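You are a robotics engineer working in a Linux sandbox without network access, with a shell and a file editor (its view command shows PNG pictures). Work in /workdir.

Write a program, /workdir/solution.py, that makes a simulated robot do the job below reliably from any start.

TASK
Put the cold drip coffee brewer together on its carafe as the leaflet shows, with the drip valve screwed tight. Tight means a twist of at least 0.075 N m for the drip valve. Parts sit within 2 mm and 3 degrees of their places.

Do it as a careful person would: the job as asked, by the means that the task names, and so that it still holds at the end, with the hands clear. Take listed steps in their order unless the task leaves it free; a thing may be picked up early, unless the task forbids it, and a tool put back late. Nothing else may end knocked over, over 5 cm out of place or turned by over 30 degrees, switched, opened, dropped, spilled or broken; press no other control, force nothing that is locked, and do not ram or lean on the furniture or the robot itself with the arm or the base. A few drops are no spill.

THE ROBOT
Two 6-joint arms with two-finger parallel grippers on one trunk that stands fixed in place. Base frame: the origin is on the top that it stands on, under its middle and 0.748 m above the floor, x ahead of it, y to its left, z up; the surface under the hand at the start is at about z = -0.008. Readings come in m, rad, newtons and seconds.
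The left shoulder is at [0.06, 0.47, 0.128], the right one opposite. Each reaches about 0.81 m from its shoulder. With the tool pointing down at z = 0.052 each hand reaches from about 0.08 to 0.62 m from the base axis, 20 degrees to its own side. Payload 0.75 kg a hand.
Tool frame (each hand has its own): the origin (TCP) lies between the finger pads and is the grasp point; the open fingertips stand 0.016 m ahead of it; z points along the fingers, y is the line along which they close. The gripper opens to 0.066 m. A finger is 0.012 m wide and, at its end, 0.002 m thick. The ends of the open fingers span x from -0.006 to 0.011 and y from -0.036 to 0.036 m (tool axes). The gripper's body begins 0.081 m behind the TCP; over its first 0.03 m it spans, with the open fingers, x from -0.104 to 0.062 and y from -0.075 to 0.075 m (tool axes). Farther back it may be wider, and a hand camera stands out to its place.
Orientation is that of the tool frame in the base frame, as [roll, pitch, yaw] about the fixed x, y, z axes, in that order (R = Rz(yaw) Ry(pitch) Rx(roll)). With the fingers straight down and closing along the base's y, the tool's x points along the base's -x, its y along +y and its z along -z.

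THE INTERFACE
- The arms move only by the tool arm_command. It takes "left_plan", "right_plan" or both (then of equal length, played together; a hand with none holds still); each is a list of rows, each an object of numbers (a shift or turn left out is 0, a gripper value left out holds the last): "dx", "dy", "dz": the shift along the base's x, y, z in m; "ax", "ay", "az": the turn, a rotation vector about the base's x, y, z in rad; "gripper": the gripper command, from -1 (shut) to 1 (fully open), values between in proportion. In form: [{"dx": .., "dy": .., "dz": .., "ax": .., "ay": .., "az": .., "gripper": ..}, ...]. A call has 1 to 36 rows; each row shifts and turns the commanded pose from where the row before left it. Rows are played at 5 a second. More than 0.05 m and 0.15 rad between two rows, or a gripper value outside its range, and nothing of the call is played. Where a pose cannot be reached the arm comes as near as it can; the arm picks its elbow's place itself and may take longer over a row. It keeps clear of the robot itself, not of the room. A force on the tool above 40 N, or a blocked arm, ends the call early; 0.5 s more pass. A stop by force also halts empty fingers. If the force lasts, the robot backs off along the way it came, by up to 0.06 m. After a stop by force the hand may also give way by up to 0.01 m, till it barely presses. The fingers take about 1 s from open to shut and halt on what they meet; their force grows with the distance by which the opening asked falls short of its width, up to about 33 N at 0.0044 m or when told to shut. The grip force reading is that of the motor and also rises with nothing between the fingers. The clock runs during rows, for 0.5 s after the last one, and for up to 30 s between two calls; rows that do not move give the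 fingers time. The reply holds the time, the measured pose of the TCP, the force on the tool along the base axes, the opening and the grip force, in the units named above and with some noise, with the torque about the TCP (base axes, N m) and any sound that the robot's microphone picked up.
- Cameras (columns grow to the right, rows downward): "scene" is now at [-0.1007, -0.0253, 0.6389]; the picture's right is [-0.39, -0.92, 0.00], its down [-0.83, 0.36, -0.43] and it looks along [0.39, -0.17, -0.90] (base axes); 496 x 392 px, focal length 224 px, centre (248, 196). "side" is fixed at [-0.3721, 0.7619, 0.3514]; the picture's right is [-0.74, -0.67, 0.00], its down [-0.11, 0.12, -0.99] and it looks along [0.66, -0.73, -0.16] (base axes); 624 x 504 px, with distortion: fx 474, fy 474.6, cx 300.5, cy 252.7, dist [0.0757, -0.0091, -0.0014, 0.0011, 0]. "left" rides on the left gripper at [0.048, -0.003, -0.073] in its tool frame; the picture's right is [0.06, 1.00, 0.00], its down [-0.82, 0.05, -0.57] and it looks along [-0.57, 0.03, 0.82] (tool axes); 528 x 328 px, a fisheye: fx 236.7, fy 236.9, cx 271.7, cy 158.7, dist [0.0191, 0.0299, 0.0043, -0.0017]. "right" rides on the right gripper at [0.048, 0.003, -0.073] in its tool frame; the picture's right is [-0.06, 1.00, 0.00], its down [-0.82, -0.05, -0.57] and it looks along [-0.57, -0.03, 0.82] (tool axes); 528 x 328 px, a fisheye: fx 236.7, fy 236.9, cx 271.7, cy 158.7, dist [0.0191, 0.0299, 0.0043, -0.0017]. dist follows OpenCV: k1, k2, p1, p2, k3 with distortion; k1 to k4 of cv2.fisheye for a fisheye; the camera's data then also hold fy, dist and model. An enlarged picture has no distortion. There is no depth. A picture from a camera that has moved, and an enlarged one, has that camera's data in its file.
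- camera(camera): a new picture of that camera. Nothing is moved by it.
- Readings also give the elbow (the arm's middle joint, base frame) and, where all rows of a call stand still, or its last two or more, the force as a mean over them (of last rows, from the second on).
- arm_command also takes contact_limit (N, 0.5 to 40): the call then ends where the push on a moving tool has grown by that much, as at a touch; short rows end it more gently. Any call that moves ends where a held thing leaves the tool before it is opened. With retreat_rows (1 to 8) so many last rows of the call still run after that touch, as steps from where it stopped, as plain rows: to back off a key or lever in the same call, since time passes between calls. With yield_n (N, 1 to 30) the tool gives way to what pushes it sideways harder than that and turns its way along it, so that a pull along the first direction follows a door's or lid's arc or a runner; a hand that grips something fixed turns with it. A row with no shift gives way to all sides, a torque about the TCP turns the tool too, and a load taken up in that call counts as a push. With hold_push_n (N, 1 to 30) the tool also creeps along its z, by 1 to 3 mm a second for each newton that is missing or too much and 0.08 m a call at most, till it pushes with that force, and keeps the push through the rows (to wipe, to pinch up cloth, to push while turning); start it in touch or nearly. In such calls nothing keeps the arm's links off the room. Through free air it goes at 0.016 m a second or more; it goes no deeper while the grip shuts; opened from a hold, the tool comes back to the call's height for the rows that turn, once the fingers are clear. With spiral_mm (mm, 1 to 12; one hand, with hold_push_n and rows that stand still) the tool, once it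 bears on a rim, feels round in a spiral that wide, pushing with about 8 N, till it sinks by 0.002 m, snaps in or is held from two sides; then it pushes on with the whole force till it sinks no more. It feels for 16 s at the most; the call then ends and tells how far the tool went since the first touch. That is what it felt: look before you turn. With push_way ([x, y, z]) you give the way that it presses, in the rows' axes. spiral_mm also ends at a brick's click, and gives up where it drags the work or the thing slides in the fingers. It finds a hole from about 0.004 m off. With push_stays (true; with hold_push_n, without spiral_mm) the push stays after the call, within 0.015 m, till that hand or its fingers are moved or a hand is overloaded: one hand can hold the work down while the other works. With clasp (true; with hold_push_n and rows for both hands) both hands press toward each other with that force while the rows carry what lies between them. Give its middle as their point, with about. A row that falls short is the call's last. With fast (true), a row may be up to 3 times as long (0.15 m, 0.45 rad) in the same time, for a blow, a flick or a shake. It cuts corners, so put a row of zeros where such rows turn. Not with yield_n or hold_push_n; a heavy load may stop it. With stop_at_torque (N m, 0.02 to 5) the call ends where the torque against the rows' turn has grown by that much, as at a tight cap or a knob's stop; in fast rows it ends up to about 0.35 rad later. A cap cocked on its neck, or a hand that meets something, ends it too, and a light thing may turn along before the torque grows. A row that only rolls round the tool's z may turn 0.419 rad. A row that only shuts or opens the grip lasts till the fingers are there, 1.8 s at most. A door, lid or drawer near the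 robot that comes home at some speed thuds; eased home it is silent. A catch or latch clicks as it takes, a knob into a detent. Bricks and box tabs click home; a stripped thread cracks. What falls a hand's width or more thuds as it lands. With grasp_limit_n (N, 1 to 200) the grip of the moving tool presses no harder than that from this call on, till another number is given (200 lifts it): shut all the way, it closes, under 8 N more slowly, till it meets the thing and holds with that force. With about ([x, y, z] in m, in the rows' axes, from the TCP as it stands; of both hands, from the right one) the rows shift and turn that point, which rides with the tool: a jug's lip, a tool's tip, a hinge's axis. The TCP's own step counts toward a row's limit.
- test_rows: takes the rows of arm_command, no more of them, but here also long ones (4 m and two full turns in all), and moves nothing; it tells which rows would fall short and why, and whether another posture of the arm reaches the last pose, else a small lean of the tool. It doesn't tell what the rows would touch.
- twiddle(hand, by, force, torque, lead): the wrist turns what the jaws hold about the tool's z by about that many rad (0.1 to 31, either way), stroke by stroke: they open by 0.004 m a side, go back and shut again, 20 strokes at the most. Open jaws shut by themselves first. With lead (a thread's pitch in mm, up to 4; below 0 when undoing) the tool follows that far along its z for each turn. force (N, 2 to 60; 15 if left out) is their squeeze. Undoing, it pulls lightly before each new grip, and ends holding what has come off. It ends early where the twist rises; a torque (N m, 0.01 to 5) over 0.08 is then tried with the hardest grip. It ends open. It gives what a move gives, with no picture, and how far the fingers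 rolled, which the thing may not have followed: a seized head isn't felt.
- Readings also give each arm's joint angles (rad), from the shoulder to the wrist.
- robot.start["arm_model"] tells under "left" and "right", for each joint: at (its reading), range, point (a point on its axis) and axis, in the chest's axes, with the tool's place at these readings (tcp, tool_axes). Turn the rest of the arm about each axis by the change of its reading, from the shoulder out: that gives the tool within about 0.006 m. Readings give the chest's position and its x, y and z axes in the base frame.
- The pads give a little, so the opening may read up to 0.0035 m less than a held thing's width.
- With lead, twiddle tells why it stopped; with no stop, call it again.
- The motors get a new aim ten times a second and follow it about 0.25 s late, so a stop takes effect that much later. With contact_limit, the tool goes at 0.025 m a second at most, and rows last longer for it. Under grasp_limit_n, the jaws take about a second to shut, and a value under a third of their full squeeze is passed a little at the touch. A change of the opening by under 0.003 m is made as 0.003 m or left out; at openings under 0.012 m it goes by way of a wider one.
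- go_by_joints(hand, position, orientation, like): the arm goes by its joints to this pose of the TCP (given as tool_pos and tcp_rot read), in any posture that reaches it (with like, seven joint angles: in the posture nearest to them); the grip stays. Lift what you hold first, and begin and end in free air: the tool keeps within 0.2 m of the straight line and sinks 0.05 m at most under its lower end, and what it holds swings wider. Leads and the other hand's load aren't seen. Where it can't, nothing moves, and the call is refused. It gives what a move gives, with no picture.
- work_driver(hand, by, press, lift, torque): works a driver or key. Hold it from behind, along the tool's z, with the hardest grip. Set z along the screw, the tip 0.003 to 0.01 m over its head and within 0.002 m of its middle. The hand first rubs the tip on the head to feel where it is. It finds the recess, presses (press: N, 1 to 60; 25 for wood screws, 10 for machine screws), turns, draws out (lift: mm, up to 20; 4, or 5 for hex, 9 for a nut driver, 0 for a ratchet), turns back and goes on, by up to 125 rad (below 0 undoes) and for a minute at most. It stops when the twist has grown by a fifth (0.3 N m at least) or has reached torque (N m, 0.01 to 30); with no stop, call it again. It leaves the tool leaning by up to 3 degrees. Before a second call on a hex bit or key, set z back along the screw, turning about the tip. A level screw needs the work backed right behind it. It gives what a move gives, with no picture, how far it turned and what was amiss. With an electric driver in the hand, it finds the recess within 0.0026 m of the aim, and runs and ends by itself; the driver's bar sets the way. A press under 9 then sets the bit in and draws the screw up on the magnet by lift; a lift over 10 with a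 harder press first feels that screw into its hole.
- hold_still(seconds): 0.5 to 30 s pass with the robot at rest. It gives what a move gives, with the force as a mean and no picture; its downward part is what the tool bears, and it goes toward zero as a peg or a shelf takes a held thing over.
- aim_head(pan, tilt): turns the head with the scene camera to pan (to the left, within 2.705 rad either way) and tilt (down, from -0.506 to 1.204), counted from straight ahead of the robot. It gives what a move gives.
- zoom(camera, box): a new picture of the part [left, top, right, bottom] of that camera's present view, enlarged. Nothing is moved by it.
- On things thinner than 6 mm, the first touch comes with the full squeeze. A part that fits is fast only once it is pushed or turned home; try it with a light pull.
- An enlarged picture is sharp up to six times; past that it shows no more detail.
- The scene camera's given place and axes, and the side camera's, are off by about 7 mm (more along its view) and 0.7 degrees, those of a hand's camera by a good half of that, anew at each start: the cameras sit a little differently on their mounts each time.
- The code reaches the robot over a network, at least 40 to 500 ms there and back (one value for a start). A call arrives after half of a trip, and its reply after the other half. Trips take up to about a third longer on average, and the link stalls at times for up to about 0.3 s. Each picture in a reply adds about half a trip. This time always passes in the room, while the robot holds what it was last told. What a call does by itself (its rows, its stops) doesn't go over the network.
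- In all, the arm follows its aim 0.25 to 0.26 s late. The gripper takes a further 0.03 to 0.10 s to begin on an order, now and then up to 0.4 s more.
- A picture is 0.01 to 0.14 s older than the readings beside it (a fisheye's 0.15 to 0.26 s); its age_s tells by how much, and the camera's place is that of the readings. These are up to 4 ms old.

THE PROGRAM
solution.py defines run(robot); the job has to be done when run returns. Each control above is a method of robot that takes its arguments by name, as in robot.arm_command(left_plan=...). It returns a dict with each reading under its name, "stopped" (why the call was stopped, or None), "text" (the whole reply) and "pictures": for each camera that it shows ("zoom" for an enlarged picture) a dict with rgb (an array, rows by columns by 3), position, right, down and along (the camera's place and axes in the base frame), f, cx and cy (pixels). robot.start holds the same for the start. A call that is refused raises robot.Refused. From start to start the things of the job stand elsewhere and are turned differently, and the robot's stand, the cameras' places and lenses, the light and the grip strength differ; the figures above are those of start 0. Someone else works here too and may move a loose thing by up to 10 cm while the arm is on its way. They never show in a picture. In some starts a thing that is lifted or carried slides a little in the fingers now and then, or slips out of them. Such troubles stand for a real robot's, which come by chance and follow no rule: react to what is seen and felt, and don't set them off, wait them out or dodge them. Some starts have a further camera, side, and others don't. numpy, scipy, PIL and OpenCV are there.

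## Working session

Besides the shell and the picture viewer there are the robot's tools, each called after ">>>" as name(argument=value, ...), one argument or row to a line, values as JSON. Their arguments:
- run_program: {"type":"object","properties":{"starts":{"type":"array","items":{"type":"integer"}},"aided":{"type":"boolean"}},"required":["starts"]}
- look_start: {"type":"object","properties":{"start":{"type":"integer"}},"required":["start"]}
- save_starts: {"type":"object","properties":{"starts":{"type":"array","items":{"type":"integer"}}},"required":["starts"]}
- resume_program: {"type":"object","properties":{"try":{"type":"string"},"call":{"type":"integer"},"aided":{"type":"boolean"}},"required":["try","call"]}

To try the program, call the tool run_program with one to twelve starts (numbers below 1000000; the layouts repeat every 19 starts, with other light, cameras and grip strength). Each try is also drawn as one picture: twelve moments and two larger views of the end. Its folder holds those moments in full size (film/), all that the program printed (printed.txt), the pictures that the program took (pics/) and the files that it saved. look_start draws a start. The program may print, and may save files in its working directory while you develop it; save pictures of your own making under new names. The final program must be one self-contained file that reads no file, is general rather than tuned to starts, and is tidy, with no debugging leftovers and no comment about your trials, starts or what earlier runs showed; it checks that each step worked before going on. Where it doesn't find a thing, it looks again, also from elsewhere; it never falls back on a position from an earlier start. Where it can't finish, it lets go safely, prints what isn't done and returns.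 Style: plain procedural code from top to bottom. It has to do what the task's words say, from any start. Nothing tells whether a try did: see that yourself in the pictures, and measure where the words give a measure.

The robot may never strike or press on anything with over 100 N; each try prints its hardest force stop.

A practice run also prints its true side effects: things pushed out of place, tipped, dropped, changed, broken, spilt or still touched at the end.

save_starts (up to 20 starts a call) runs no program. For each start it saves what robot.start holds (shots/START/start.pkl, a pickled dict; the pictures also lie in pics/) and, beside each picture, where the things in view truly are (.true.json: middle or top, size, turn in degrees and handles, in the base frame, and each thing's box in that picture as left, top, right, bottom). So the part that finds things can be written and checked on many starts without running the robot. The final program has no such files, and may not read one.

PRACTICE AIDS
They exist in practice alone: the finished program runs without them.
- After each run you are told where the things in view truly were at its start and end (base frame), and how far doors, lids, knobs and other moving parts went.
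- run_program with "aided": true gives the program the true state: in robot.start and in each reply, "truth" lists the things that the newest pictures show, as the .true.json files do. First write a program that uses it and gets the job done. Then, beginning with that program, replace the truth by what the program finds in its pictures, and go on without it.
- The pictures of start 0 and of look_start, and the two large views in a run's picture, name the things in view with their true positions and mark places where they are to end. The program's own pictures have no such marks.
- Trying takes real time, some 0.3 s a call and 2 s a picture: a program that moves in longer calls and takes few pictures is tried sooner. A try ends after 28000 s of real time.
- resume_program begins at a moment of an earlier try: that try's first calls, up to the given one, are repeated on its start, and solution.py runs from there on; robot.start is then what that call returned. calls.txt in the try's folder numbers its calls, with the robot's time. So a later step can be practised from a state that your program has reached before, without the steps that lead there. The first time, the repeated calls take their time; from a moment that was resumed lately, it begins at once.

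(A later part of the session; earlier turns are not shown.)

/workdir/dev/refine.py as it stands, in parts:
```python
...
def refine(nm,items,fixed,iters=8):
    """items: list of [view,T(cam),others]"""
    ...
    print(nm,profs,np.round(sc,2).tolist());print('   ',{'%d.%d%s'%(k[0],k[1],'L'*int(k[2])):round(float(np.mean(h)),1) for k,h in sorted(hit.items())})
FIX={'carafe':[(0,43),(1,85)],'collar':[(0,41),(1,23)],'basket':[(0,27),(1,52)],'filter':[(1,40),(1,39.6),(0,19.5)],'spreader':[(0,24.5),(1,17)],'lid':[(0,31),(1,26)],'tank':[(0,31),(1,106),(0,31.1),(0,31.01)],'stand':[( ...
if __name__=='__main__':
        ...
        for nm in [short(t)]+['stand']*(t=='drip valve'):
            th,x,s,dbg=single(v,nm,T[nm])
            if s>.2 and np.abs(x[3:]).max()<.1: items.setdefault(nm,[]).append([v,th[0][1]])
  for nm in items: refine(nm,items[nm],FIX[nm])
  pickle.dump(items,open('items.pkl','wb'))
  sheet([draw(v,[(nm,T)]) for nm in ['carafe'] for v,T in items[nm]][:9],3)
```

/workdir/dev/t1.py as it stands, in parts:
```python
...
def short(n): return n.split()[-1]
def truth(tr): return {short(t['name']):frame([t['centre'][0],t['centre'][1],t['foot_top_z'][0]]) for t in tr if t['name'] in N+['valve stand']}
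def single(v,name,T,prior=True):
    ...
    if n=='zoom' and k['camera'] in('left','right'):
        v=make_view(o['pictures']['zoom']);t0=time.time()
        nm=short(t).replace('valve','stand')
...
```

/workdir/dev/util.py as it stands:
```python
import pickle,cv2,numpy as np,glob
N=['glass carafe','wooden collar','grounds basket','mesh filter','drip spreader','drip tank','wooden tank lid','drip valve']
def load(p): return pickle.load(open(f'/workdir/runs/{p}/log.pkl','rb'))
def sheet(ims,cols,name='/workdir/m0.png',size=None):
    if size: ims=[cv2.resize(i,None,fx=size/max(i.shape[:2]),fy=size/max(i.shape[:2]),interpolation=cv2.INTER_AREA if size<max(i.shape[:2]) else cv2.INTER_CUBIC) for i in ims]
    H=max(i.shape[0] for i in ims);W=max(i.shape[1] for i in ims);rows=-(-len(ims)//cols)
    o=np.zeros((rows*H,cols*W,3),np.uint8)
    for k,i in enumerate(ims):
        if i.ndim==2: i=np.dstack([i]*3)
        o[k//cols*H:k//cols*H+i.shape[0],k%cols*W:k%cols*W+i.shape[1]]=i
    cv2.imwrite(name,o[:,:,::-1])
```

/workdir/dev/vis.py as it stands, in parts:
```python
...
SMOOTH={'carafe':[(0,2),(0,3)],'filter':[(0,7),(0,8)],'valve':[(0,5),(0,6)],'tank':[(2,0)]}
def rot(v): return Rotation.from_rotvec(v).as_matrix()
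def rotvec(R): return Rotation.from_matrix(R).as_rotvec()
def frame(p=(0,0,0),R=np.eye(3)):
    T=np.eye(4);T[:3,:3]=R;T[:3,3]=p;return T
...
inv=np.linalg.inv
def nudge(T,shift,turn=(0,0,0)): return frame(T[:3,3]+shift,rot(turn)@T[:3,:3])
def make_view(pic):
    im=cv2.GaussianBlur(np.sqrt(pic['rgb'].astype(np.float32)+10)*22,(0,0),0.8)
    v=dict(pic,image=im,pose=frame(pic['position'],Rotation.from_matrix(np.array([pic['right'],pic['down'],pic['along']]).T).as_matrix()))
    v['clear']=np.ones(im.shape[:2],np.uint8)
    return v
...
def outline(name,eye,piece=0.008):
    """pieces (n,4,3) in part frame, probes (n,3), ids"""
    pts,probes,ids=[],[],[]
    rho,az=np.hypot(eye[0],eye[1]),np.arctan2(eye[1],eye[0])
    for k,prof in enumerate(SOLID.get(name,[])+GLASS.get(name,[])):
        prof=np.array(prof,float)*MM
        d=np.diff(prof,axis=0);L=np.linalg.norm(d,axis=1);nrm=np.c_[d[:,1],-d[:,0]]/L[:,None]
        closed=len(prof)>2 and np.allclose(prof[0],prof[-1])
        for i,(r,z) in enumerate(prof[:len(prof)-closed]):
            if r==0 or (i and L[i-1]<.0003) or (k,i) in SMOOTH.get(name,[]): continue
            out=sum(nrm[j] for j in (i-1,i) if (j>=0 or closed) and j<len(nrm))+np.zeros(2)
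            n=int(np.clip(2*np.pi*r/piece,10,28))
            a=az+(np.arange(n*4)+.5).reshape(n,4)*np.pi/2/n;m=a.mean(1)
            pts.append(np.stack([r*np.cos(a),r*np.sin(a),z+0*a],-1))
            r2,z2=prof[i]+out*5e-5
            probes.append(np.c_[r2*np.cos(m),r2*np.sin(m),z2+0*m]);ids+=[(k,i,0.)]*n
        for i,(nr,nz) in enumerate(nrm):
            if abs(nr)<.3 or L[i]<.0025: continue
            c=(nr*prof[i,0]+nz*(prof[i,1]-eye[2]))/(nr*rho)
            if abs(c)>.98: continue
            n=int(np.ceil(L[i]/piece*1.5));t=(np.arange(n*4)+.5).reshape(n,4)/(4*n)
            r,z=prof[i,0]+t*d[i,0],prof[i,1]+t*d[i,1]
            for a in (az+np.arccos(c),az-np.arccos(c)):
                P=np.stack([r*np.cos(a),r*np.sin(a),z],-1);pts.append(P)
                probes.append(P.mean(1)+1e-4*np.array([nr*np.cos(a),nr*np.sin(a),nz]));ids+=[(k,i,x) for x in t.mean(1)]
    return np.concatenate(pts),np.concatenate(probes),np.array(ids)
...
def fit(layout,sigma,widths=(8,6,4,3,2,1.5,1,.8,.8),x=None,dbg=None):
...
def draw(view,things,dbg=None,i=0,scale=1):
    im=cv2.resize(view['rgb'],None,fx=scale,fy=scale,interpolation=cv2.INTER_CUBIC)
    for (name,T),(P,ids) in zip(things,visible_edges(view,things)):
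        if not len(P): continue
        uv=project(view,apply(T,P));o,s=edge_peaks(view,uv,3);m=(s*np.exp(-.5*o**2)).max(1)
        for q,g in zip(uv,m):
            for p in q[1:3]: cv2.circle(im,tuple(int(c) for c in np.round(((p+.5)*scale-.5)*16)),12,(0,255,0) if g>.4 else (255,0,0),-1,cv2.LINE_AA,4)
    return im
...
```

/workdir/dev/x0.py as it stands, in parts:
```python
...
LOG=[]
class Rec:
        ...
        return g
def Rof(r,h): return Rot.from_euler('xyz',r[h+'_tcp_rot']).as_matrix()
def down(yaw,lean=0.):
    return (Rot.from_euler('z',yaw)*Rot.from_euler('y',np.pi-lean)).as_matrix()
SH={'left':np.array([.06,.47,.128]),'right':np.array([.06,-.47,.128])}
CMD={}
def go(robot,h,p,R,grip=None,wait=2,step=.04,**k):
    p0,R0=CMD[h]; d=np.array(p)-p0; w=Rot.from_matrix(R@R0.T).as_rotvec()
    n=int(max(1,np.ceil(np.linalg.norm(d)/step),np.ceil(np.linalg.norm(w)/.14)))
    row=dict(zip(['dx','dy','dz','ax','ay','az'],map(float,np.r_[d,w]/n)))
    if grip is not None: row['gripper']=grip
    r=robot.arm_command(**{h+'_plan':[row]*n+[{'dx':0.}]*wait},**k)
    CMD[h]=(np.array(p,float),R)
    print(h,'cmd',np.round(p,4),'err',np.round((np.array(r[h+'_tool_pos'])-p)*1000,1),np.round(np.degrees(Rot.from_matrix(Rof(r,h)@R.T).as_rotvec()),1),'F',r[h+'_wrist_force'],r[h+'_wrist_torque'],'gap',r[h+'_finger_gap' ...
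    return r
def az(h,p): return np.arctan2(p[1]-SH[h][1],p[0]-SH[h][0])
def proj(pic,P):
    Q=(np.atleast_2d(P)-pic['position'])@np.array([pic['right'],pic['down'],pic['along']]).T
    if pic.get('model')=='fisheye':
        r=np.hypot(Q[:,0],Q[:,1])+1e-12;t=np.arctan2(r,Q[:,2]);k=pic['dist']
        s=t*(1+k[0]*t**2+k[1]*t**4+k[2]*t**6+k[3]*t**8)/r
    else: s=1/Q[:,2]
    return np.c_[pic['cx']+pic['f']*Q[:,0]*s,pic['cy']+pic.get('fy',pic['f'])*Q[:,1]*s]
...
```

View /workdir/m0.png

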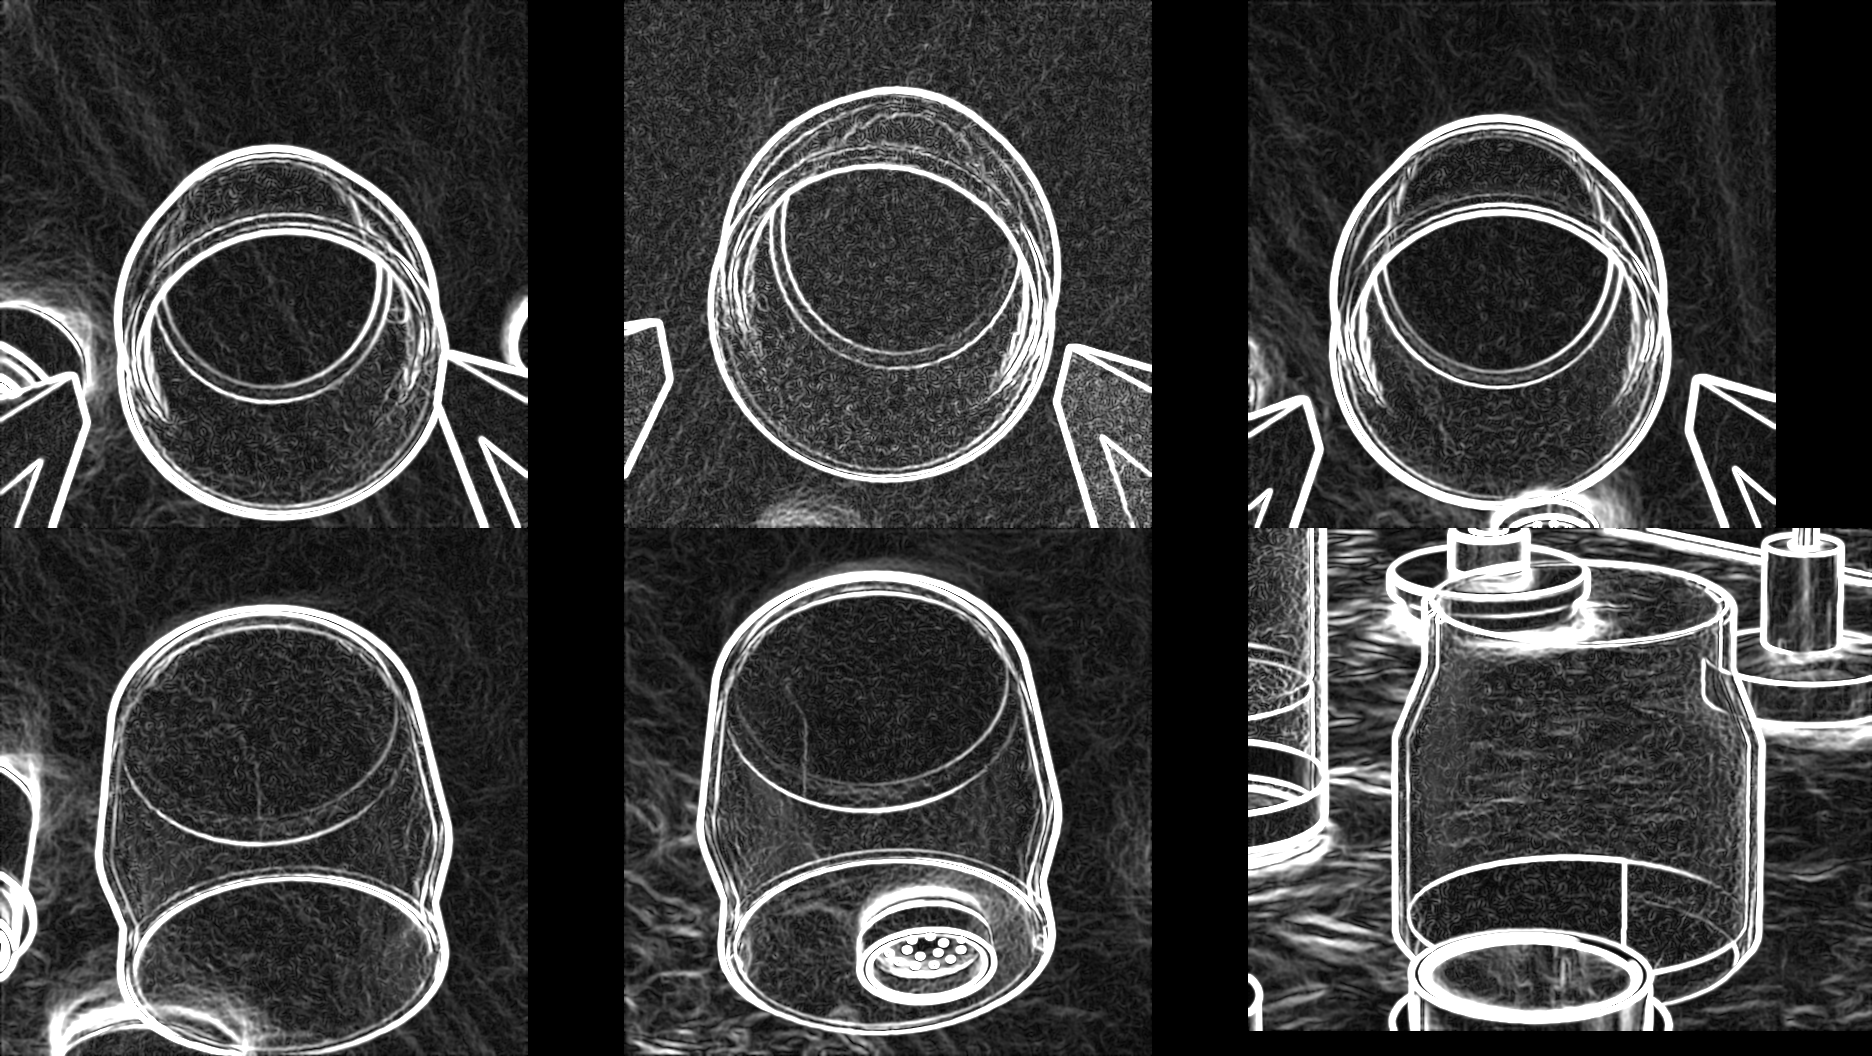

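```bash
cd /workdir/dev; python3 - <<'E'
s=open('vis.py').read()
a=s.index('SOLID={');b=s.index('def rot(')
s=s[:a]+'''SOLID={
 'collar':[[(24.1,0),(29.9,0),(31.4,1.5),(31.4,9),(41,9),(41,22),(40,23),(32.85,23),(31.65,21.8),(31.65,14),(25.15,14),(24.1,13),(24.1,0)]],
 'basket':[[(0,0),(21.2,0),(23.4,2),(23.4,40.3),(27.2,40.3),(27.2,41.5),(23.4,42.3),(23.4,52),(21.4,52),(20.4,51),(20.4,3),(0,3)]],
 'filter':[[(0,0),(18.5,0),(19.6,1),(19.6,3),(2,3),(2,28),(5.9,28.9),(6.5,30),(6.5,38.5),(6.06,39.56),(5,40),(0,40)]],
 'spreader':[[(0,0),(18.5,0),(19.8,1.3),(19.8,6),(24.5,6),(24.5,17),(21.4,17),(21.4,8),(0,8)]],
 'lid':[[(3.8,0),(25.8,0),(27.3,1.5),(27.3,7),(31,7),(31,12),(30,13),(12,13),(12,25),(11,26),(5.5,26),(3.8,24),(3.8,0)]],
 'valve':[[(0,0),(2,0),(3,2),(3,85),(9,85),(10.39,85.6),(11,87),(11,101),(10.4,102.4),(9.01,103),(0,103)]],
 'stand':[[(0,0),(28,0),(28,12),(11,12),(11,45),(0,45)]],
 'tank':[[(3.9,33),(7,33),(7,50),(5.7,50),(3.9,47.6),(3.9,33)],[(31.01,2),(31.1,2),(31.1,12),(31.01,12),(31.01,2)]],
 'carafe':[],
}
GLASS={
 'carafe':[[(0,0),(39,0),(43,5),(43,52),(35.2,70),(35.2,85),(34.2,85),(32.2,83),(32.2,69.5),(40,51.5),(40,8),(0,8)]],
 'tank':[[(31,12.01),(31,106),(28,106)],[(31,93.4)],[(31,92)],[(28,36)]],
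}
SMOOTH={'carafe':[(0,i) for i in (2,3,4,7,8,9)],'filter':[(0,i) for i in range(5,11)],'valve':[(0,i) for i in range(4,10)],'tank':[(2,0),(0,0)],'stand':[(0,3)]}
'''+s[b:]
s=s.replace(" or (k,i) in SMOOTH.get(name,[]): continue",": continue")
s=s.replace("""m=a.mean(1)
""","""m=a.mean(1)
            if (k,i) in SMOOTH.get(name,[]):
                facing=nrm[[i-1,i]]@np.array([rho*np.cos(m-az)-r,eye[2]-z+0*m]);fold=(facing.prod(0)<0)&(i>0)
                a,m,n=a[fold],m[fold],fold.sum()
""")
s=s.replace("""    v=dict(pic,image""","""    grey=im.mean(2,keepdims=True);im=grey+(im-grey)*2.5
    v=dict(pic,image""")
open('vis.py','w').write(s)
s=open('refine.py').read()
s=s.replace("'basket':[(0,27),(1,52)]","'basket':[(1,52)]").replace("(1,39.6),(0,19.5)]","(0,5)]").replace("(1,102.4)]","(0,9)]")
s=s.replace("th,x,s,dbg=single(v,nm,T[nm])","th,x,s,dbg=single(v,nm,T[nm]);oth=single(v,'stand',T['stand'])[0] if nm=='valve' else []").replace("append([v,th[0][1]])","append([v,th[0][1],oth])").replace("if s>.2 and","if s>(.4 if nm in('carafe','valve') else .55) and").replace("for v,T in items[nm]][:9],3)","for v,T,o in items[nm]][2::2],3)")
open('refine.py','w').write(s)
E
python3 refine.py
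```

```text
carafe [[(0.0, -0.0), (38.12, -0.0), (43.0, 5.34), (43.0, 51.24), (35.46, 70.61), (35.46, 85.0), (34.54, 85.0), (32.94, 83.6), (32.94, 68.56), (39.96, 50.78), (39.96, 8.5), (0.0, 8.5)]] [0.58, 0.68, 0.57, 0.55, 0.6, 0.62, 0.59, 0.6, 0.62, 0.64, 0.63, 0.61]
    {'0.1': 0.3, '0.1L': 0.6, '0.2': 0.9, '0.2L': 1.0, '0.3': 0.9, '0.3L': 0.6, '0.4': 0.3, '0.4L': 0.2, '0.5': 0.5, '0.6': 0.7, '0.7': 0.8, '0.7L': 0.6, '0.8': 0.6, '0.8L': 0.5, '0.9': 0.6, '0.9L': 0.7, '0.10': 0.6}
collar [[(24.13, -0.0), (30.33, -0.0), (31.42, 1.31), (31.42, 8.83), (41.0, 8.83), (41.0, 21.92), (40.05, 23.0), (32.85, 23.0), (31.64, 21.74), (31.64, 13.97), (25.16, 13.97), (24.13, 12.93), (24.13, -0.0)]] [0.86, 0.89, 0.87, 0.84, 0.87, 0.89, 0.87, 0.85, 0.9, 0.9]
    {'0.0': 0.9, '0.1': 0.7, '0.2': 0.7, '0.4': 0.8, '0.4L': 0.9, '0.5': 0.9, '0.6': 0.9, '0.7': 0.9, '0.8': 0.9, '0.8L': 0.9, '0.9': 0.8, '0.10': 0.8, '0.11': 0.9, '0.11L': 0.5}
basket [[(0.0, -0.0), (21.33, -0.0), (23.29, 1.87), (23.29, 40.07), (26.95, 40.07), (26.95, 42.1), (23.29, 42.14), (23.29, 52.0), (21.21, 52.0), (20.25, 50.87), (20.25, 2.96), (0.0, 2.96)]] [0.77, 0.66, 0.79, 0.81, 0.8, 0.87, 0.79, 0.87, 0.81, 0.88]
    {'0.1': 0.9, '0.1L': 1.0, '0.2': 0.9, '0.2L': 0.9, '0.4': 0.4, '0.5': 0.9, '0.6': 0.7, '0.6L': 0.7, '0.7': 0.9, '0.8': 0.9, '0.9': 0.9, '0.9L': 0.8, '0.10': 0.7}
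filter [[(0.0, 0.0), (18.44, 0.0), (19.58, 0.86), (19.58, 2.9), (1.92, 2.9), (1.92, 28.0), (5.97, 29.05), (6.46, 29.78), (6.46, 38.59), (6.26, 39.48), (5.0, 40.0), (0.0, 40.0)]] [0.91, 0.95, 0.91, 0.88, 0.93, 0.95, 0.93, 0.93, 0.96, 0.95]
    {'0.1': 1.0, '0.2': 0.9, '0.3': 1.0, '0.4': 0.9, '0.4L': 0.8, '0.6': 1.0, '0.7': 1.0, '0.7L': 1.0, '0.8': 0.9, '0.9': 1.0, '0.10': 1.0}
spreader [[(0.0, 0.0), (18.54, 0.0), (19.8, 1.15), (19.8, 5.94), (24.5, 5.94), (24.5, 17.0), (21.36, 17.0), (21.36, 8.01), (0.0, 8.01)]] [0.94, 0.92, 0.9, 0.96, 0.89, 0.92, 0.62, 0.93, 0.9, 0.92]
    {'0.1': 0.9, '0.2': 0.8, '0.4': 0.9, '0.4L': 0.9, '0.5': 0.9, '0.6': 0.9, '0.6L': 0.8, '0.7': 0.6}
tank [[(4.08, 33.4), (6.95, 33.4), (6.95, 50.1), (5.65, 50.1), (4.08, 47.62), (4.08, 33.4)], [(31.01, 2.23), (31.1, 2.23), (31.1, 12.1), (31.01, 12.1), (31.01, 2.23)], [(31.0, 12.01), (31.0, 106.0), (27.83, 106.0)], [(31.0, 93.49)], [(31.0, 92.04)], [(27.83, 36.1)]] [0.83, 0.88, 0.82, 0.73, 0.84, 0.9, 0.8, 0.89, 0.9, 0.81]
    {'0.1': 0.5, '0.1L': 0.9, '0.2': 0.9, '0.3': 1.0, '0.3L': 0.9, '0.4': 0.4, '0.4L': 0.5, '1.0': 0.7, '1.1L': 0.9, '1.2': 0.9, '1.3L': 0.8, '2.0L': 1.0, '2.1': 0.9, '2.2': 0.8, '3.0': 0.9, '4.0': 0.8, '5.0': 0.7}
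lid [[(3.77, -0.0), (25.97, -0.0), (27.25, 1.28), (27.25, 6.88), (31.0, 6.88), (31.0, 11.89), (30.03, 13.02), (12.0, 13.02), (12.0, 25.0), (10.99, 26.0), (5.52, 26.0), (3.77, 24.01), (3.77, -0.0)]] [0.87, 0.88, 0.79, 0.81, 0.85, 0.88, 0.88, 0.78, 0.89, 0.92]
    {'0.1': 0.5, '0.2': 0.7, '0.2L': 0.8, '0.4': 0.8, '0.4L': 1.0, '0.5': 0.9, '0.6': 0.9, '0.7': 0.5, '0.7L': 0.9, '0.8': 0.9, '0.9': 0.8, '0.10': 0.9, '0.10L': 0.9, '0.11': 1.0}
valve [[(0.0, 0.0), (2.0, 0.0), (2.97, 2.0), (2.97, 85.01), (9.0, 85.01), (10.61, 85.74), (11.0, 87.0), (11.0, 101.2), (10.32, 102.3), (8.9, 103.0), (0.0, 103.0)]] [0.99, 0.99, 0.96, 0.95, 0.99, 0.99, 0.99, 0.98]
    {'0.2L': 1.0, '0.4': 1.0, '0.5': 1.0, '0.6L': 1.0, '0.7': 1.0, '0.8': 1.0, '0.9': 1.0}
stand [[(0.0, -0.0), (28.0, -0.0), (28.0, 12.0), (10.93, 12.0), (10.93, 45.0), (0.0, 45.0)]] [0.81, 0.76, 0.76, 0.88, 0.88, 0.85, 0.87, 0.91]
    {'0.1': 0.9, '0.1L': 0.8, '0.2': 0.9, '0.3': 0.3, '0.3L': 0.9, '0.4': 0.8}
```

```bash
cd /workdir/dev; cat > t3.py <<'E'
from refine import *
import copy
it0=pickle.load(open('items.pkl','rb'))['carafe']
for b,zb,ro,ch in [(37,4,35.1,2),(36,5,35.3,2.4),(40,3,35.1,2),(37.5,5,35,1.5),(38,4,35.6,2)]:
    vis.GLASS['carafe']=[[(0,0),(b+.01,0),(43,zb),(43,52),(ro,70),(ro,85),(ro-3+ch,85),(ro-3,85-ch),(ro-3,69.5),(40,51.5),(40,8),(0,8)]]
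    items=[list(i) for i in it0]
    refine('carafe',items,FIX['carafe'])
ims=[]
for i in (3,10,9):
    v,T,_=items[i]
    im=v['image']
    g=np.sqrt((cv2.Sobel(im,-1,1,0)**2+cv2.Sobel(im,-1,0,1)**2).sum(2))/8
    v['rgb']=np.dstack([np.clip(g*15,0,255).astype('u1')]*3)
    ims.append(draw(v,[('carafe',T)],scale=2)[:,150:790])
sheet(ims,3)
E
python3 t3.py | grep -v '{'
```

```text
carafe [[(0.0, -0.0), (37.96, -0.0), (43.0, 5.44), (43.0, 51.33), (35.55, 70.43), (35.55, 85.0), (34.56, 85.0), (32.94, 83.66), (32.94, 68.64), (39.96, 50.88), (39.96, 8.63), (0.0, 8.63)]] [0.59, 0.68, 0.57, 0.59, 0.61, 0.6, 0.58, 0.64, 0.62, 0.63, 0.63, 0.67]
carafe [[(0.0, 0.0), (36.68, 0.0), (43.0, 4.84), (43.0, 51.19), (35.73, 69.81), (35.73, 85.0), (34.51, 85.0), (32.77, 83.54), (32.77, 69.08), (39.99, 50.64), (39.99, 8.04), (0.0, 8.04)]] [0.57, 0.63, 0.5, 0.54, 0.58, 0.6, 0.55, 0.61, 0.6, 0.61, 0.57, 0.6]
carafe [[(0.0, 0.0), (39.92, 0.0), (43.0, 4.97), (43.0, 51.08), (35.26, 70.92), (35.26, 85.0), (34.5, 85.0), (32.91, 83.53), (32.91, 68.44), (39.99, 50.55), (39.99, 8.06), (0.0, 8.06)]] [0.55, 0.68, 0.56, 0.53, 0.59, 0.62, 0.58, 0.6, 0.56, 0.66, 0.63, 0.6]
carafe [[(0.0, -0.0), (37.98, -0.0), (43.0, 5.49), (43.0, 51.24), (35.34, 70.86), (35.34, 85.0), (34.55, 85.0), (32.96, 83.59), (32.96, 68.48), (39.95, 50.86), (39.95, 8.68), (0.0, 8.68)]] [0.6, 0.68, 0.58, 0.56, 0.61, 0.6, 0.59, 0.62, 0.61, 0.63, 0.66, 0.64]
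carafe [[(0.0, -0.0), (38.0, -0.0), (43.0, 5.68), (43.0, 51.59), (35.95, 69.55), (35.95, 85.0), (34.56, 85.0), (32.92, 84.15), (32.92, 69.0), (39.96, 51.14), (39.96, 8.85), (0.0, 8.85)]] [0.64, 0.66, 0.61, 0.62, 0.65, 0.62, 0.61, 0.67, 0.66, 0.63, 0.66, 0.68]
```

View /workdir/m0.png

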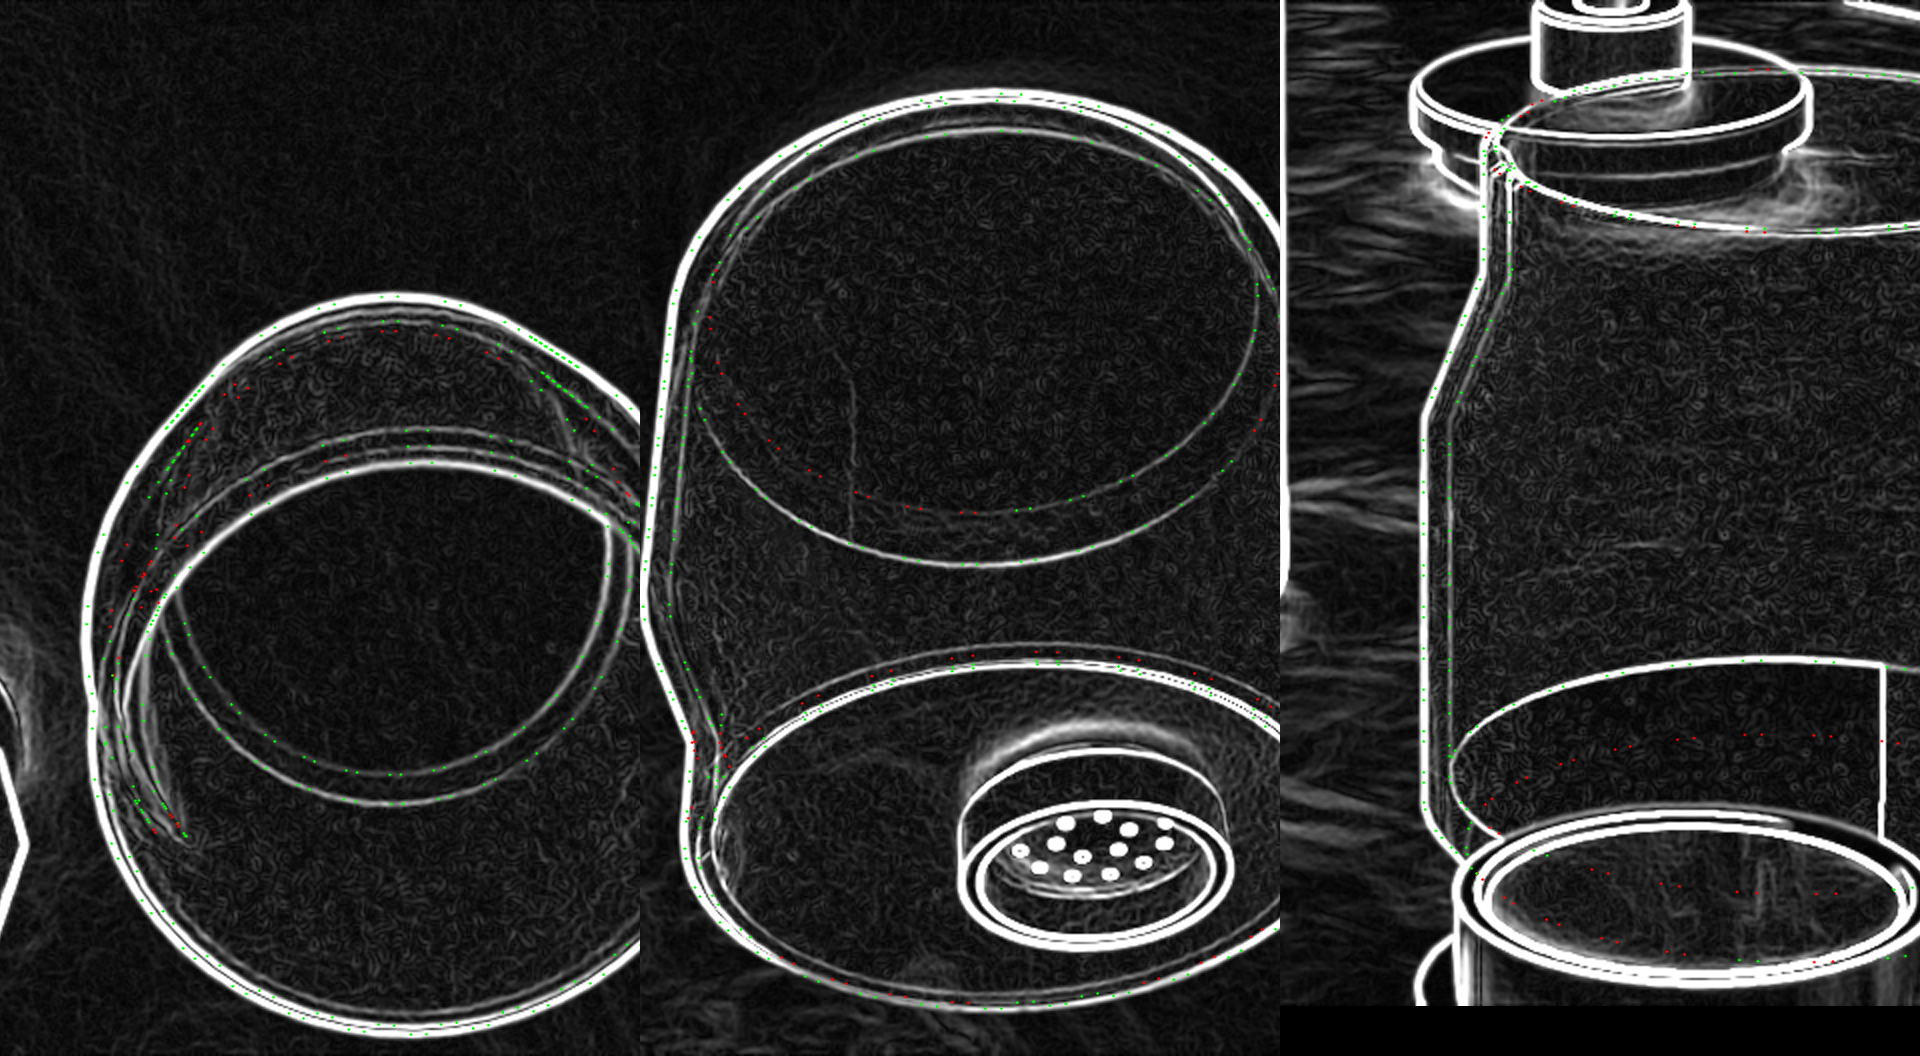

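```bash
cd /workdir/dev; cat > t3.py <<'E'
from refine import *
it0=pickle.load(open('items.pkl','rb'))['carafe']
for zo,zi in [(83.5,83.51),(83,83.5),(82,83)]:
    vis.GLASS['carafe']=[[(0,0),(38,0),(43,5),(43,51),(36,69),(36,zo),(34.5,85),(33,zi),(33,68.5),(40,50.5),(40,8),(0,8)]]
    vis.SMOOTH['carafe']=[(0,i) for i in (2,3,4,8,9)]
    items=[list(i) for i in it0]
    refine('carafe',items,FIX['carafe'])
E
python3 t3.py | grep -v '{'
```

```text
carafe [[(0.0, -0.0), (37.96, -0.0), (43.0, 5.6), (43.0, 51.25), (36.03, 68.99), (36.03, 84.21), (34.51, 85.0), (32.96, 84.21), (32.96, 68.53), (39.92, 50.93), (39.92, 8.62), (0.0, 8.62)]] [0.64, 0.68, 0.64, 0.65, 0.67, 0.64, 0.66, 0.7, 0.67, 0.63, 0.7, 0.73]
carafe [[(0.0, -0.0), (37.96, -0.0), (43.0, 5.61), (43.0, 51.26), (36.04, 69.0), (36.04, 84.21), (34.51, 85.0), (32.95, 84.21), (32.95, 68.53), (39.92, 50.93), (39.92, 8.61), (0.0, 8.61)]] [0.64, 0.68, 0.64, 0.64, 0.67, 0.64, 0.66, 0.7, 0.67, 0.64, 0.69, 0.73]
carafe [[(0.0, -0.0), (37.95, -0.0), (43.0, 5.58), (43.0, 51.24), (36.05, 68.97), (36.05, 84.14), (34.51, 85.0), (32.96, 84.19), (32.96, 68.51), (39.92, 50.91), (39.92, 8.59), (0.0, 8.59)]] [0.63, 0.67, 0.63, 0.64, 0.66, 0.61, 0.65, 0.71, 0.67, 0.62, 0.69, 0.73]
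```

```bash
cd /workdir/dev; python3 - <<'E'
s=open('vis.py').read()
a=s.index('SOLID={');b=s.index('def rot(')
s=s[:a]+'''SOLID={
 'collar':[[(24.15,0),(30.4,0),(32.2,1.8),(32.2,9),(41,9),(41,22),(40,23),(32.85,23),(31.65,21.8),(31.65,14),(25.15,14),(24.15,13),(24.15,0)]],
 'basket':[[(0,0),(21.4,0),(23.35,1.9),(23.35,40),(27,40),(27,42.1),(23.35,42.1),(23.35,52),(21.25,52),(20.3,50.9),(20.3,3),(0,3)]],
 'filter':[[(0,0),(18.5,0),(19.6,0.9),(19.6,2.9),(1.95,2.9),(1.95,28.5),(6,29),(6.5,29.8),(6.5,38.6),(6.2,39.5),(5,40),(0,40)]],
 'spreader':[[(0,0),(18.5,0),(19.7,1.2),(19.7,6),(24.5,6),(24.5,17),(21.4,17),(21.4,8),(0,8)]],
 'lid':[[(3.8,0),(25.9,0),(27.3,1.4),(27.3,6.9),(31,6.9),(31,11.9),(30,13),(12,13),(12,25),(11,26),(5.5,26),(3.8,24),(3.8,0)]],
 'valve':[[(0,0),(2,0),(3,2),(3,85),(9,85),(10.55,85.7),(11,87),(11,101.2),(10.35,102.3),(8.9,103),(0,103)]],
 'stand':[[(0,0),(28,0),(28,12),(10.95,12),(10.95,45),(0,45)]],
 'tank':[[(4,33.4),(7,33.4),(7,50.1),(5.65,50.1),(4,47.6),(4,33.4)],[(31.01,2.2),(31.1,2.2),(31.1,12.1),(31.01,12.1),(31.01,2.2)]],
 'carafe':[],
}
GLASS={
 'carafe':[[(0,0),(38,0),(43,5.6),(43,51.2),(36,69),(36,84.2),(34.5,85),(33,84.2),(33,68.5),(39.9,50.9),(39.9,8.6),(0,8.6)]],
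 'tank':[[(31,12.01),(31,106),(27.85,106)],[(31,93.5)],[(31,92)],[(27.85,36.1)]],
}
SMOOTH={'carafe':[(0,i) for i in (2,3,4,8,9)],'filter':[(0,i) for i in range(5,11)],'valve':[(0,i) for i in range(4,10)],'tank':[(2,0),(0,0)],'stand':[(0,3)],'basket':[(0,4)]}
'''+s[b:]
open('vis.py','w').write(s)
E
cat > t4.py <<'E'
from t1 import *
def tool(o,h): return frame(o[h+'_tool_pos'],Rotation.from_euler('xyz',o[h+'_tcp_rot']).as_matrix())
OUT={}
for run in sys.argv[1:]:
  L=load(run);T=truth(L[0][2]['truth']);T.pop('valve');print(run)
  for n,k,o,t in L:
    if n=='arm_command': last=o
    if n=='camera' and k['camera'] in('left','right'):
        h=k['camera'];v=make_view(o['pictures'][h]);nm=short(t).replace('valve','stand')
        th,x,s,dbg=single(v,nm,T[nm])
        W=nudge(T[nm],x[:3],[x[3],x[4],0])@inv(T[nm])
        C0=inv(W)@v['pose'];c=T[nm][:3,3]
        C=lambda x:frame(c+x[:3],rot(x[3:]))@frame(-c)@C0
        lay=lambda x:[(v,[(m,inv(C(x))@U) for m,U in T.items()])]
        x,sc=fit(lay,[.005]*3+[.05]*3,widths=[6,6,5,5,4,4,3,3,2,2,1.5,1,1,.8])
        K=tool(last,h);E=inv(K)@C(x)@inv(v['pose'])@K
        print('%-9s%-6s'%(nm,h),'dp tool',E[:3,3]*1000,'base',K[:3,:3]@E[:3,3]*1000,'rot tool',np.degrees(rotvec(E[:3,:3])),'n',sum(s>.45 for s in sc.values()))
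        OUT.setdefault((run,h),[]).append((K,C(x),inv(K)@v['pose'],sum(s>.45 for s in sc.values())))
pickle.dump(OUT,open('poses.pkl','wb'))
E
python3 t4.py 004_start6 004_start7 004_start4 003_start0
```

```text
004_start6
carafe   right  dp tool [ 7.9 -4.  -3.1] base [-0.1 -9.3  1. ] rot tool [-0.6  1.9 -0.4] n 5
carafe   right  dp tool [ 8.7 -1.  -3.3] base [ 1.4 -8.7  3.2] rot tool [-1.5  1.2 -0.8] n 2
carafe   right  dp tool [ 6.9 -3.8 -3.2] base [ 0.5 -7.9  3.2] rot tool [-0.7  1.8 -0.6] n 3
basket   right  dp tool [ 6.5 -4.1 -2.6] base [-0.7 -8.   1. ] rot tool [-0.8  1.9 -0.4] n 5
basket   right  dp tool [ 7.8 -2.5 -3.1] base [ 1.4 -8.1  3. ] rot tool [-1.8  1.  -1. ] n 3
basket   right  dp tool [ 5.5 -4.1 -3.3] base [ 0.2 -6.8  3.3] rot tool [-1.   1.8 -0.8] n 4
filter   right  dp tool [ 8.5 -3.9 -4. ] base [ 1.5 -9.9  2. ] rot tool [-0.7  2.1 -0.2] n 3
filter   right  dp tool [ 9.7  0.6 -2. ] base [ 1.8 -9.5  2. ] rot tool [-0.9  1.4 -0.5] n 3
filter   right  dp tool [ 8.  -4.2 -2.5] base [ 2.2 -8.8  2.4] rot tool [-0.5  1.8 -0.5] n 4
tank     right  dp tool [ 6.2 -3.1 -2.4] base [-1.8 -7.   0.8] rot tool [-0.8  2.  -0.3] n 5
tank     right  dp tool [ 7.4 -1.6 -2.7] base [ 0.1 -7.6  2.6] rot tool [-1.7  1.2 -0.6] n 6
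tank     right  dp tool [ 5.3 -3.6 -3.1] base [-0.7 -6.4  3. ] rot tool [-1.   2.  -0.6] n 6
lid      right  dp tool [ 7.7 -2.5 -2.2] base [-1.  -8.4  0.3] rot tool [-0.7  1.9 -0.3] n 6
lid      right  dp tool [ 9.6 -1.1 -3.4] base [ 1.8 -9.5  3.4] rot tool [-1.9  1.3 -0.6] n 5
lid      right  dp tool [ 7.5 -3.  -3.3] base [-0.3 -8.1  3.3] rot tool [-0.5  1.9 -0.2] n 6
stand    right  dp tool [-7.4  4.2 -9.8] base [ 2.2  6.  11.3] rot tool [ 1.9  4.8 -1.8] n 1
stand    right  dp tool [  1.    8.4 -23.4] base [-7.2  3.2 23.7] rot tool [ 2.6  2.4 -0.9] n 2
stand    right  dp tool [ 3.6 -1.3 -2. ] base [-2.4 -3.   1.9] rot tool [-1.1  1.9 -0.6] n 3
collar   left   dp tool [-0.5  0.7  0.7] base [ 1.   0.  -0.6] rot tool [ 0.  -3.  -0.6] n 2
collar   left   dp tool [-3.2  3.1 -8.8] base [4.  2.  8.8] rot tool [-1.1 -4.1 -0.1] n 2
collar   left   dp tool [-6.8 -2.8 -0.5] base [ 2.8 -6.8  0.6] rot tool [-1.4 -1.  -0.4] n 1
spreader left   dp tool [-7.8 -2.   0.2] base [ 1.6 -7.7  1.7] rot tool [-1.3 -1.1 -0.2] n 7
spreader left   dp tool [-6.5 -4.4  0.4] base [ 2.8 -7.4 -0.3] rot tool [-1.2 -2.  -0.6] n 5
spreader left   dp tool [-7.4 -2.1  0.3] base [ 1.4 -7.6 -0.2] rot tool [-1.4 -1.1 -0.2] n 7
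004_start7
collar   right  dp tool [-6.9 12.4  0.1] base [-6.1 12.7  1.8] rot tool [-7.9 -3.   7. ] n 6
collar   right  dp tool [-11.7  10.4   0.1] base [-8.8 13.   0.2] rot tool [-7.6 -7.6  3.7] n 7
collar   right  dp tool [-6.   7.8  1.1] base [-2.9  9.4 -1. ] rot tool [-9.2 -3.2  6.2] n 5
basket   right  dp tool [-8.1  2.9  0.9] base [4.3 7.4 1. ] rot tool [-8.3 -2.9  7.1] n 5
basket   right  dp tool [-8.   4.9  1.2] base [-1.6  9.3 -1.2] rot tool [-8.1 -7.9  2.4] n 5
basket   right  dp tool [-5.7  3.9  1.4] base [ 1.9  6.6 -1.3] rot tool [-10.3  -3.    4.3] n 3
filter   right  dp tool [-7.3  7.3 -2. ] base [-3.7  9.1  3.7] rot tool [-8.3 -3.   7.1] n 7
filter   right  dp tool [-10.5  10.5  -2.1] base [-11.    9.9   2.4] rot tool [-7.4 -7.5  2.5] n 3
filter   right  dp tool [-5.7  8.6 -0.6] base [-5.4  8.9  0.8] rot tool [-10.   -3.    4.5] n 3
spreader right  dp tool [-6.5  3.8 -1.9] base [0.6 7.  3.4] rot tool [-8.3 -3.2  6.8] n 5
spreader right  dp tool [-7.8  4.8 -0.5] base [-3.5  8.5  0.7] rot tool [-8.4 -7.4  0.6] n 3
spreader right  dp tool [-0.5 15.1 -5.3] base [-11.7   9.5   5.5] rot tool [ 3.9 -9.3  3.4] n 1
tank     right  dp tool [-8.4  4.9  1.7] base [4.8 8.7 0.4] rot tool [-8.1 -3.   7.2] n 6
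tank     right  dp tool [-10.6   5.2   2.4] base [ 0.9 11.8 -2.3] rot tool [-7.7 -7.6  3.5] n 6
tank     right  dp tool [-7.   6.1  3.1] base [ 2.8  8.9 -3. ] rot tool [-10.4  -2.7   3.8] n 4
lid      right  dp tool [-14.9  12.4 -12.7] base [-9.4 13.8 16. ] rot tool [-8.8 -0.8  7. ] n 2
lid      right  dp tool [-15.4   2.  -46.2] base [-5.  14.3 46.4] rot tool [-7.1 -3.   5.7] n 0
lid      right  dp tool [-8.7 12.6  0.4] base [-10.5  11.2  -0.1] rot tool [-9.1 -1.2  6.2] n 2
stand    right  dp tool [-7.  12.3  1.7] base [-2.  14.1  0.2] rot tool [-8.5 -3.5  6.5] n 6
stand    right  dp tool [-7.7  3.7 -8. ] base [-0.1  8.4  8.1] rot tool [-9.6 10.  -0.8] n 0
stand    right  dp tool [-43.6  23.7 -10.2] base [19.5 45.5 10.9] rot tool [-3.2 10.4  0.4] n 0
carafe   left   dp tool [-4.2  3.7 -1.9] base [ 5.2 -0.7  2.7] rot tool [2.  0.2 1.4] n 7
carafe   left   dp tool [-4.4  4.2 -2.6] base [5.8 1.9 2.6] rot tool [1.8 1.1 2.1] n 6
carafe   left   dp tool [-3.9  3.4 -2.8] base [ 5.1 -1.1  2.8] rot tool [2.1 0.3 2. ] n 6
004_start4
carafe   right  dp tool [ 4.3  2.6 -0.8] base [-4.  -3.1 -0.2] rot tool [-0.7 -0.1  0.7] n 5
carafe   right  dp tool [ 4.6  2.9 -1. ] base [-2.3 -4.9  1.1] rot tool [-0.7 -0.8  0.3] n 4
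carafe   right  dp tool [ 3.9  2.4 -1.6] base [-3.6 -2.7  1.6] rot tool [-1.1 -0.3  0.7] n 3
collar   right  dp tool [4.8 4.5 0.1] base [-6.1 -2.  -1.2] rot tool [-0.9 -0.4  0.5] n 7
collar   right  dp tool [3.6 4.5 0.2] base [-4.5 -3.6 -0.1] rot tool [-0.5 -0.8  0.4] n 6
collar   right  dp tool [ 5.   3.4 -1. ] base [-5.3 -2.9  0.9] rot tool [-0.9 -0.2  0.8] n 5
basket   right  dp tool [ 4.1  2.4 -1.1] base [-3.1 -3.8  0.1] rot tool [-0.5 -0.1  0.8] n 4
basket   right  dp tool [ 3.   3.4 -1.9] base [-2.1 -4.   1.9] rot tool [-0.3  0.1 -0.2] n 3
basket   right  dp tool [ 4.   2.  -1.2] base [-2.6 -3.6  1.2] rot tool [-0.8 -0.2  0.1] n 4
spreader right  dp tool [ 4.1  2.  -1.9] base [-3.4 -3.4  0.9] rot tool [-0.8 -0.2  0.7] n 3
spreader right  dp tool [ 5.5  1.7 -2.4] base [-0.9 -5.6  2.5] rot tool [-0.7 -1.3 -0.1] n 3
spreader right  dp tool [ 3.9 -2.9 -3.9] base [ 1.5 -4.5  4. ] rot tool [-3.  -0.9 -0.1] n 3
tank     right  dp tool [ 3.9  2.  -0.9] base [-4. -2.  0.] rot tool [-0.8 -0.3  0.8] n 4
tank     right  dp tool [ 3.8  2.4 -0.6] base [-3.  -3.3  0.6] rot tool [-0.7 -0.8  0.2] n 3
tank     right  dp tool [ 3.7  1.9 -1. ] base [-3.7 -1.8  1. ] rot tool [-1.2 -0.2  0.2] n 6
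lid      right  dp tool [ 3.6  3.1 -0.5] base [-4.6  1.1 -0.3] rot tool [-0.9 -0.2  0.8] n 4
lid      right  dp tool [13.6  3.2  0.2] base [-10.4  -9.4  -0.2] rot tool [-1.2 -5.   0.5] n 2
lid      right  dp tool [ 3.4  3.  -1.2] base [-4.4  1.   1.2] rot tool [-1.1 -0.1  0.7] n 2
stand    right  dp tool [ -7.    6.6 -12. ] base [-1.4  7.5 13.3] rot tool [0.5 2.6 0.3] n 3
stand    right  dp tool [ 3.5  3.5 -0.8] base [-4.5 -2.1  0.9] rot tool [-0.9 -0.5  0.4] n 6
stand    right  dp tool [ 4.2  3.5 -0.3] base [-5.5 -0.2  0.3] rot tool [-1.  -0.3  0.5] n 5
filter   left   dp tool [-10.9  -8.5  -7.8] base [ -1.3 -12.   10.4] rot tool [ 1.1 -3.9 -2.3] n 4
filter   left   dp tool [-11.  -14.6 -16.6] base [  3.5 -17.7  16.8] rot tool [ 3.3 -3.8 -0.9] n 3
filter   left   dp tool [-10.9  -9.4  -9.4] base [ -0.8 -14.4   9.4] rot tool [ 1.  -3.7 -1.8] n 2
003_start0
carafe   right  dp tool [ 0.7 -3.2 -0.9] base [ 2.9 -1.6  0.9] rot tool [-0.2  0.3  0.3] n 4
collar   right  dp tool [ 0.3 -4.2 -1.6] base [ 3.9 -1.6  1.5] rot tool [-0.2  0.6  0.3] n 2
basket   right  dp tool [-0.4 -4.5 -0.7] base [ 4.1 -2.   0.6] rot tool [-0.7  0.2  0.2] n 4
tank     right  dp tool [-1.3 -2.8 -1.1] base [ 2.8 -1.5  1.1] rot tool [-0.4  0.4  0.3] n 5
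lid      right  dp tool [-1.  -2.9 -1. ] base [ 2.6 -1.6  1. ] rot tool [-0.2  0.2  0.3] n 4
stand    right  dp tool [-1.8 -1.6 -1.5] base [ 2.  -1.3  1.6] rot tool [-0.3  0.5  0.4] n 3
```

```bash
cd /workdir && sed -i "s/^    print(h,'cmd'/    0 and print(h,'cmd'/" dev/x0.py && cat dev/x0.py - > solution.py <<'E'
def run(robot):
    robot=Rec(robot)
    try: main(robot)
    finally: pickle.dump(LOG,open('log.pkl','wb'))
N=['glass carafe','wooden collar','grounds basket','mesh filter','drip spreader','drip tank','wooden tank lid','drip valve']
def main(robot):
    s=robot.start;rng=np.random.default_rng(1)
    for h in SH: CMD[h]=(np.array(s[h+'_tool_pos']),Rof(s,h))
    C0=dict(CMD)
    T={t['name']:t for t in s['truth']}
    P=np.array([T[n]['centre'] for n in N])
    park={'left':[.25,.42,.25],'right':[.2,-.42,.25]}
    for h in SH: go(robot,h,park[h],down(az(h,park[h])))
    for h,cnt in [('right',45),('left',30)]:
      k=0;pic=s['pictures'][h]
      while k<cnt:
        p=rng.uniform([.14,-.35,.15],[.38,.02,.33])
        if h=='left': p[1]*=-1
        R=Rot.from_euler('z',az(h,p))*Rot.from_euler('x',rng.uniform(-.25,.25))*Rot.from_euler('y',np.pi-rng.uniform(-.25,.4))*Rot.from_euler('z',rng.normal()*.6)
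        R=R.as_matrix()
        if np.linalg.norm(p-R[:,2]*.2-SH[h])>.585: continue
        Q=(P-p)@R@C0[h][1].T+C0[h][0];uv=proj(pic,Q)
        ok=((uv[:,1]>25)&(uv[:,1]<105)&(abs(uv[:,0]-270)<200))|((uv[:,1]>25)&(uv[:,1]<300)&(abs(uv[:,0]-275)<65))
        if ok.sum()<4: continue
        k+=1
        go(robot,h,p,R);robot.camera(camera=h)
      go(robot,h,park[h],down(az(h,park[h])))
E
```

```text
(no output)
```

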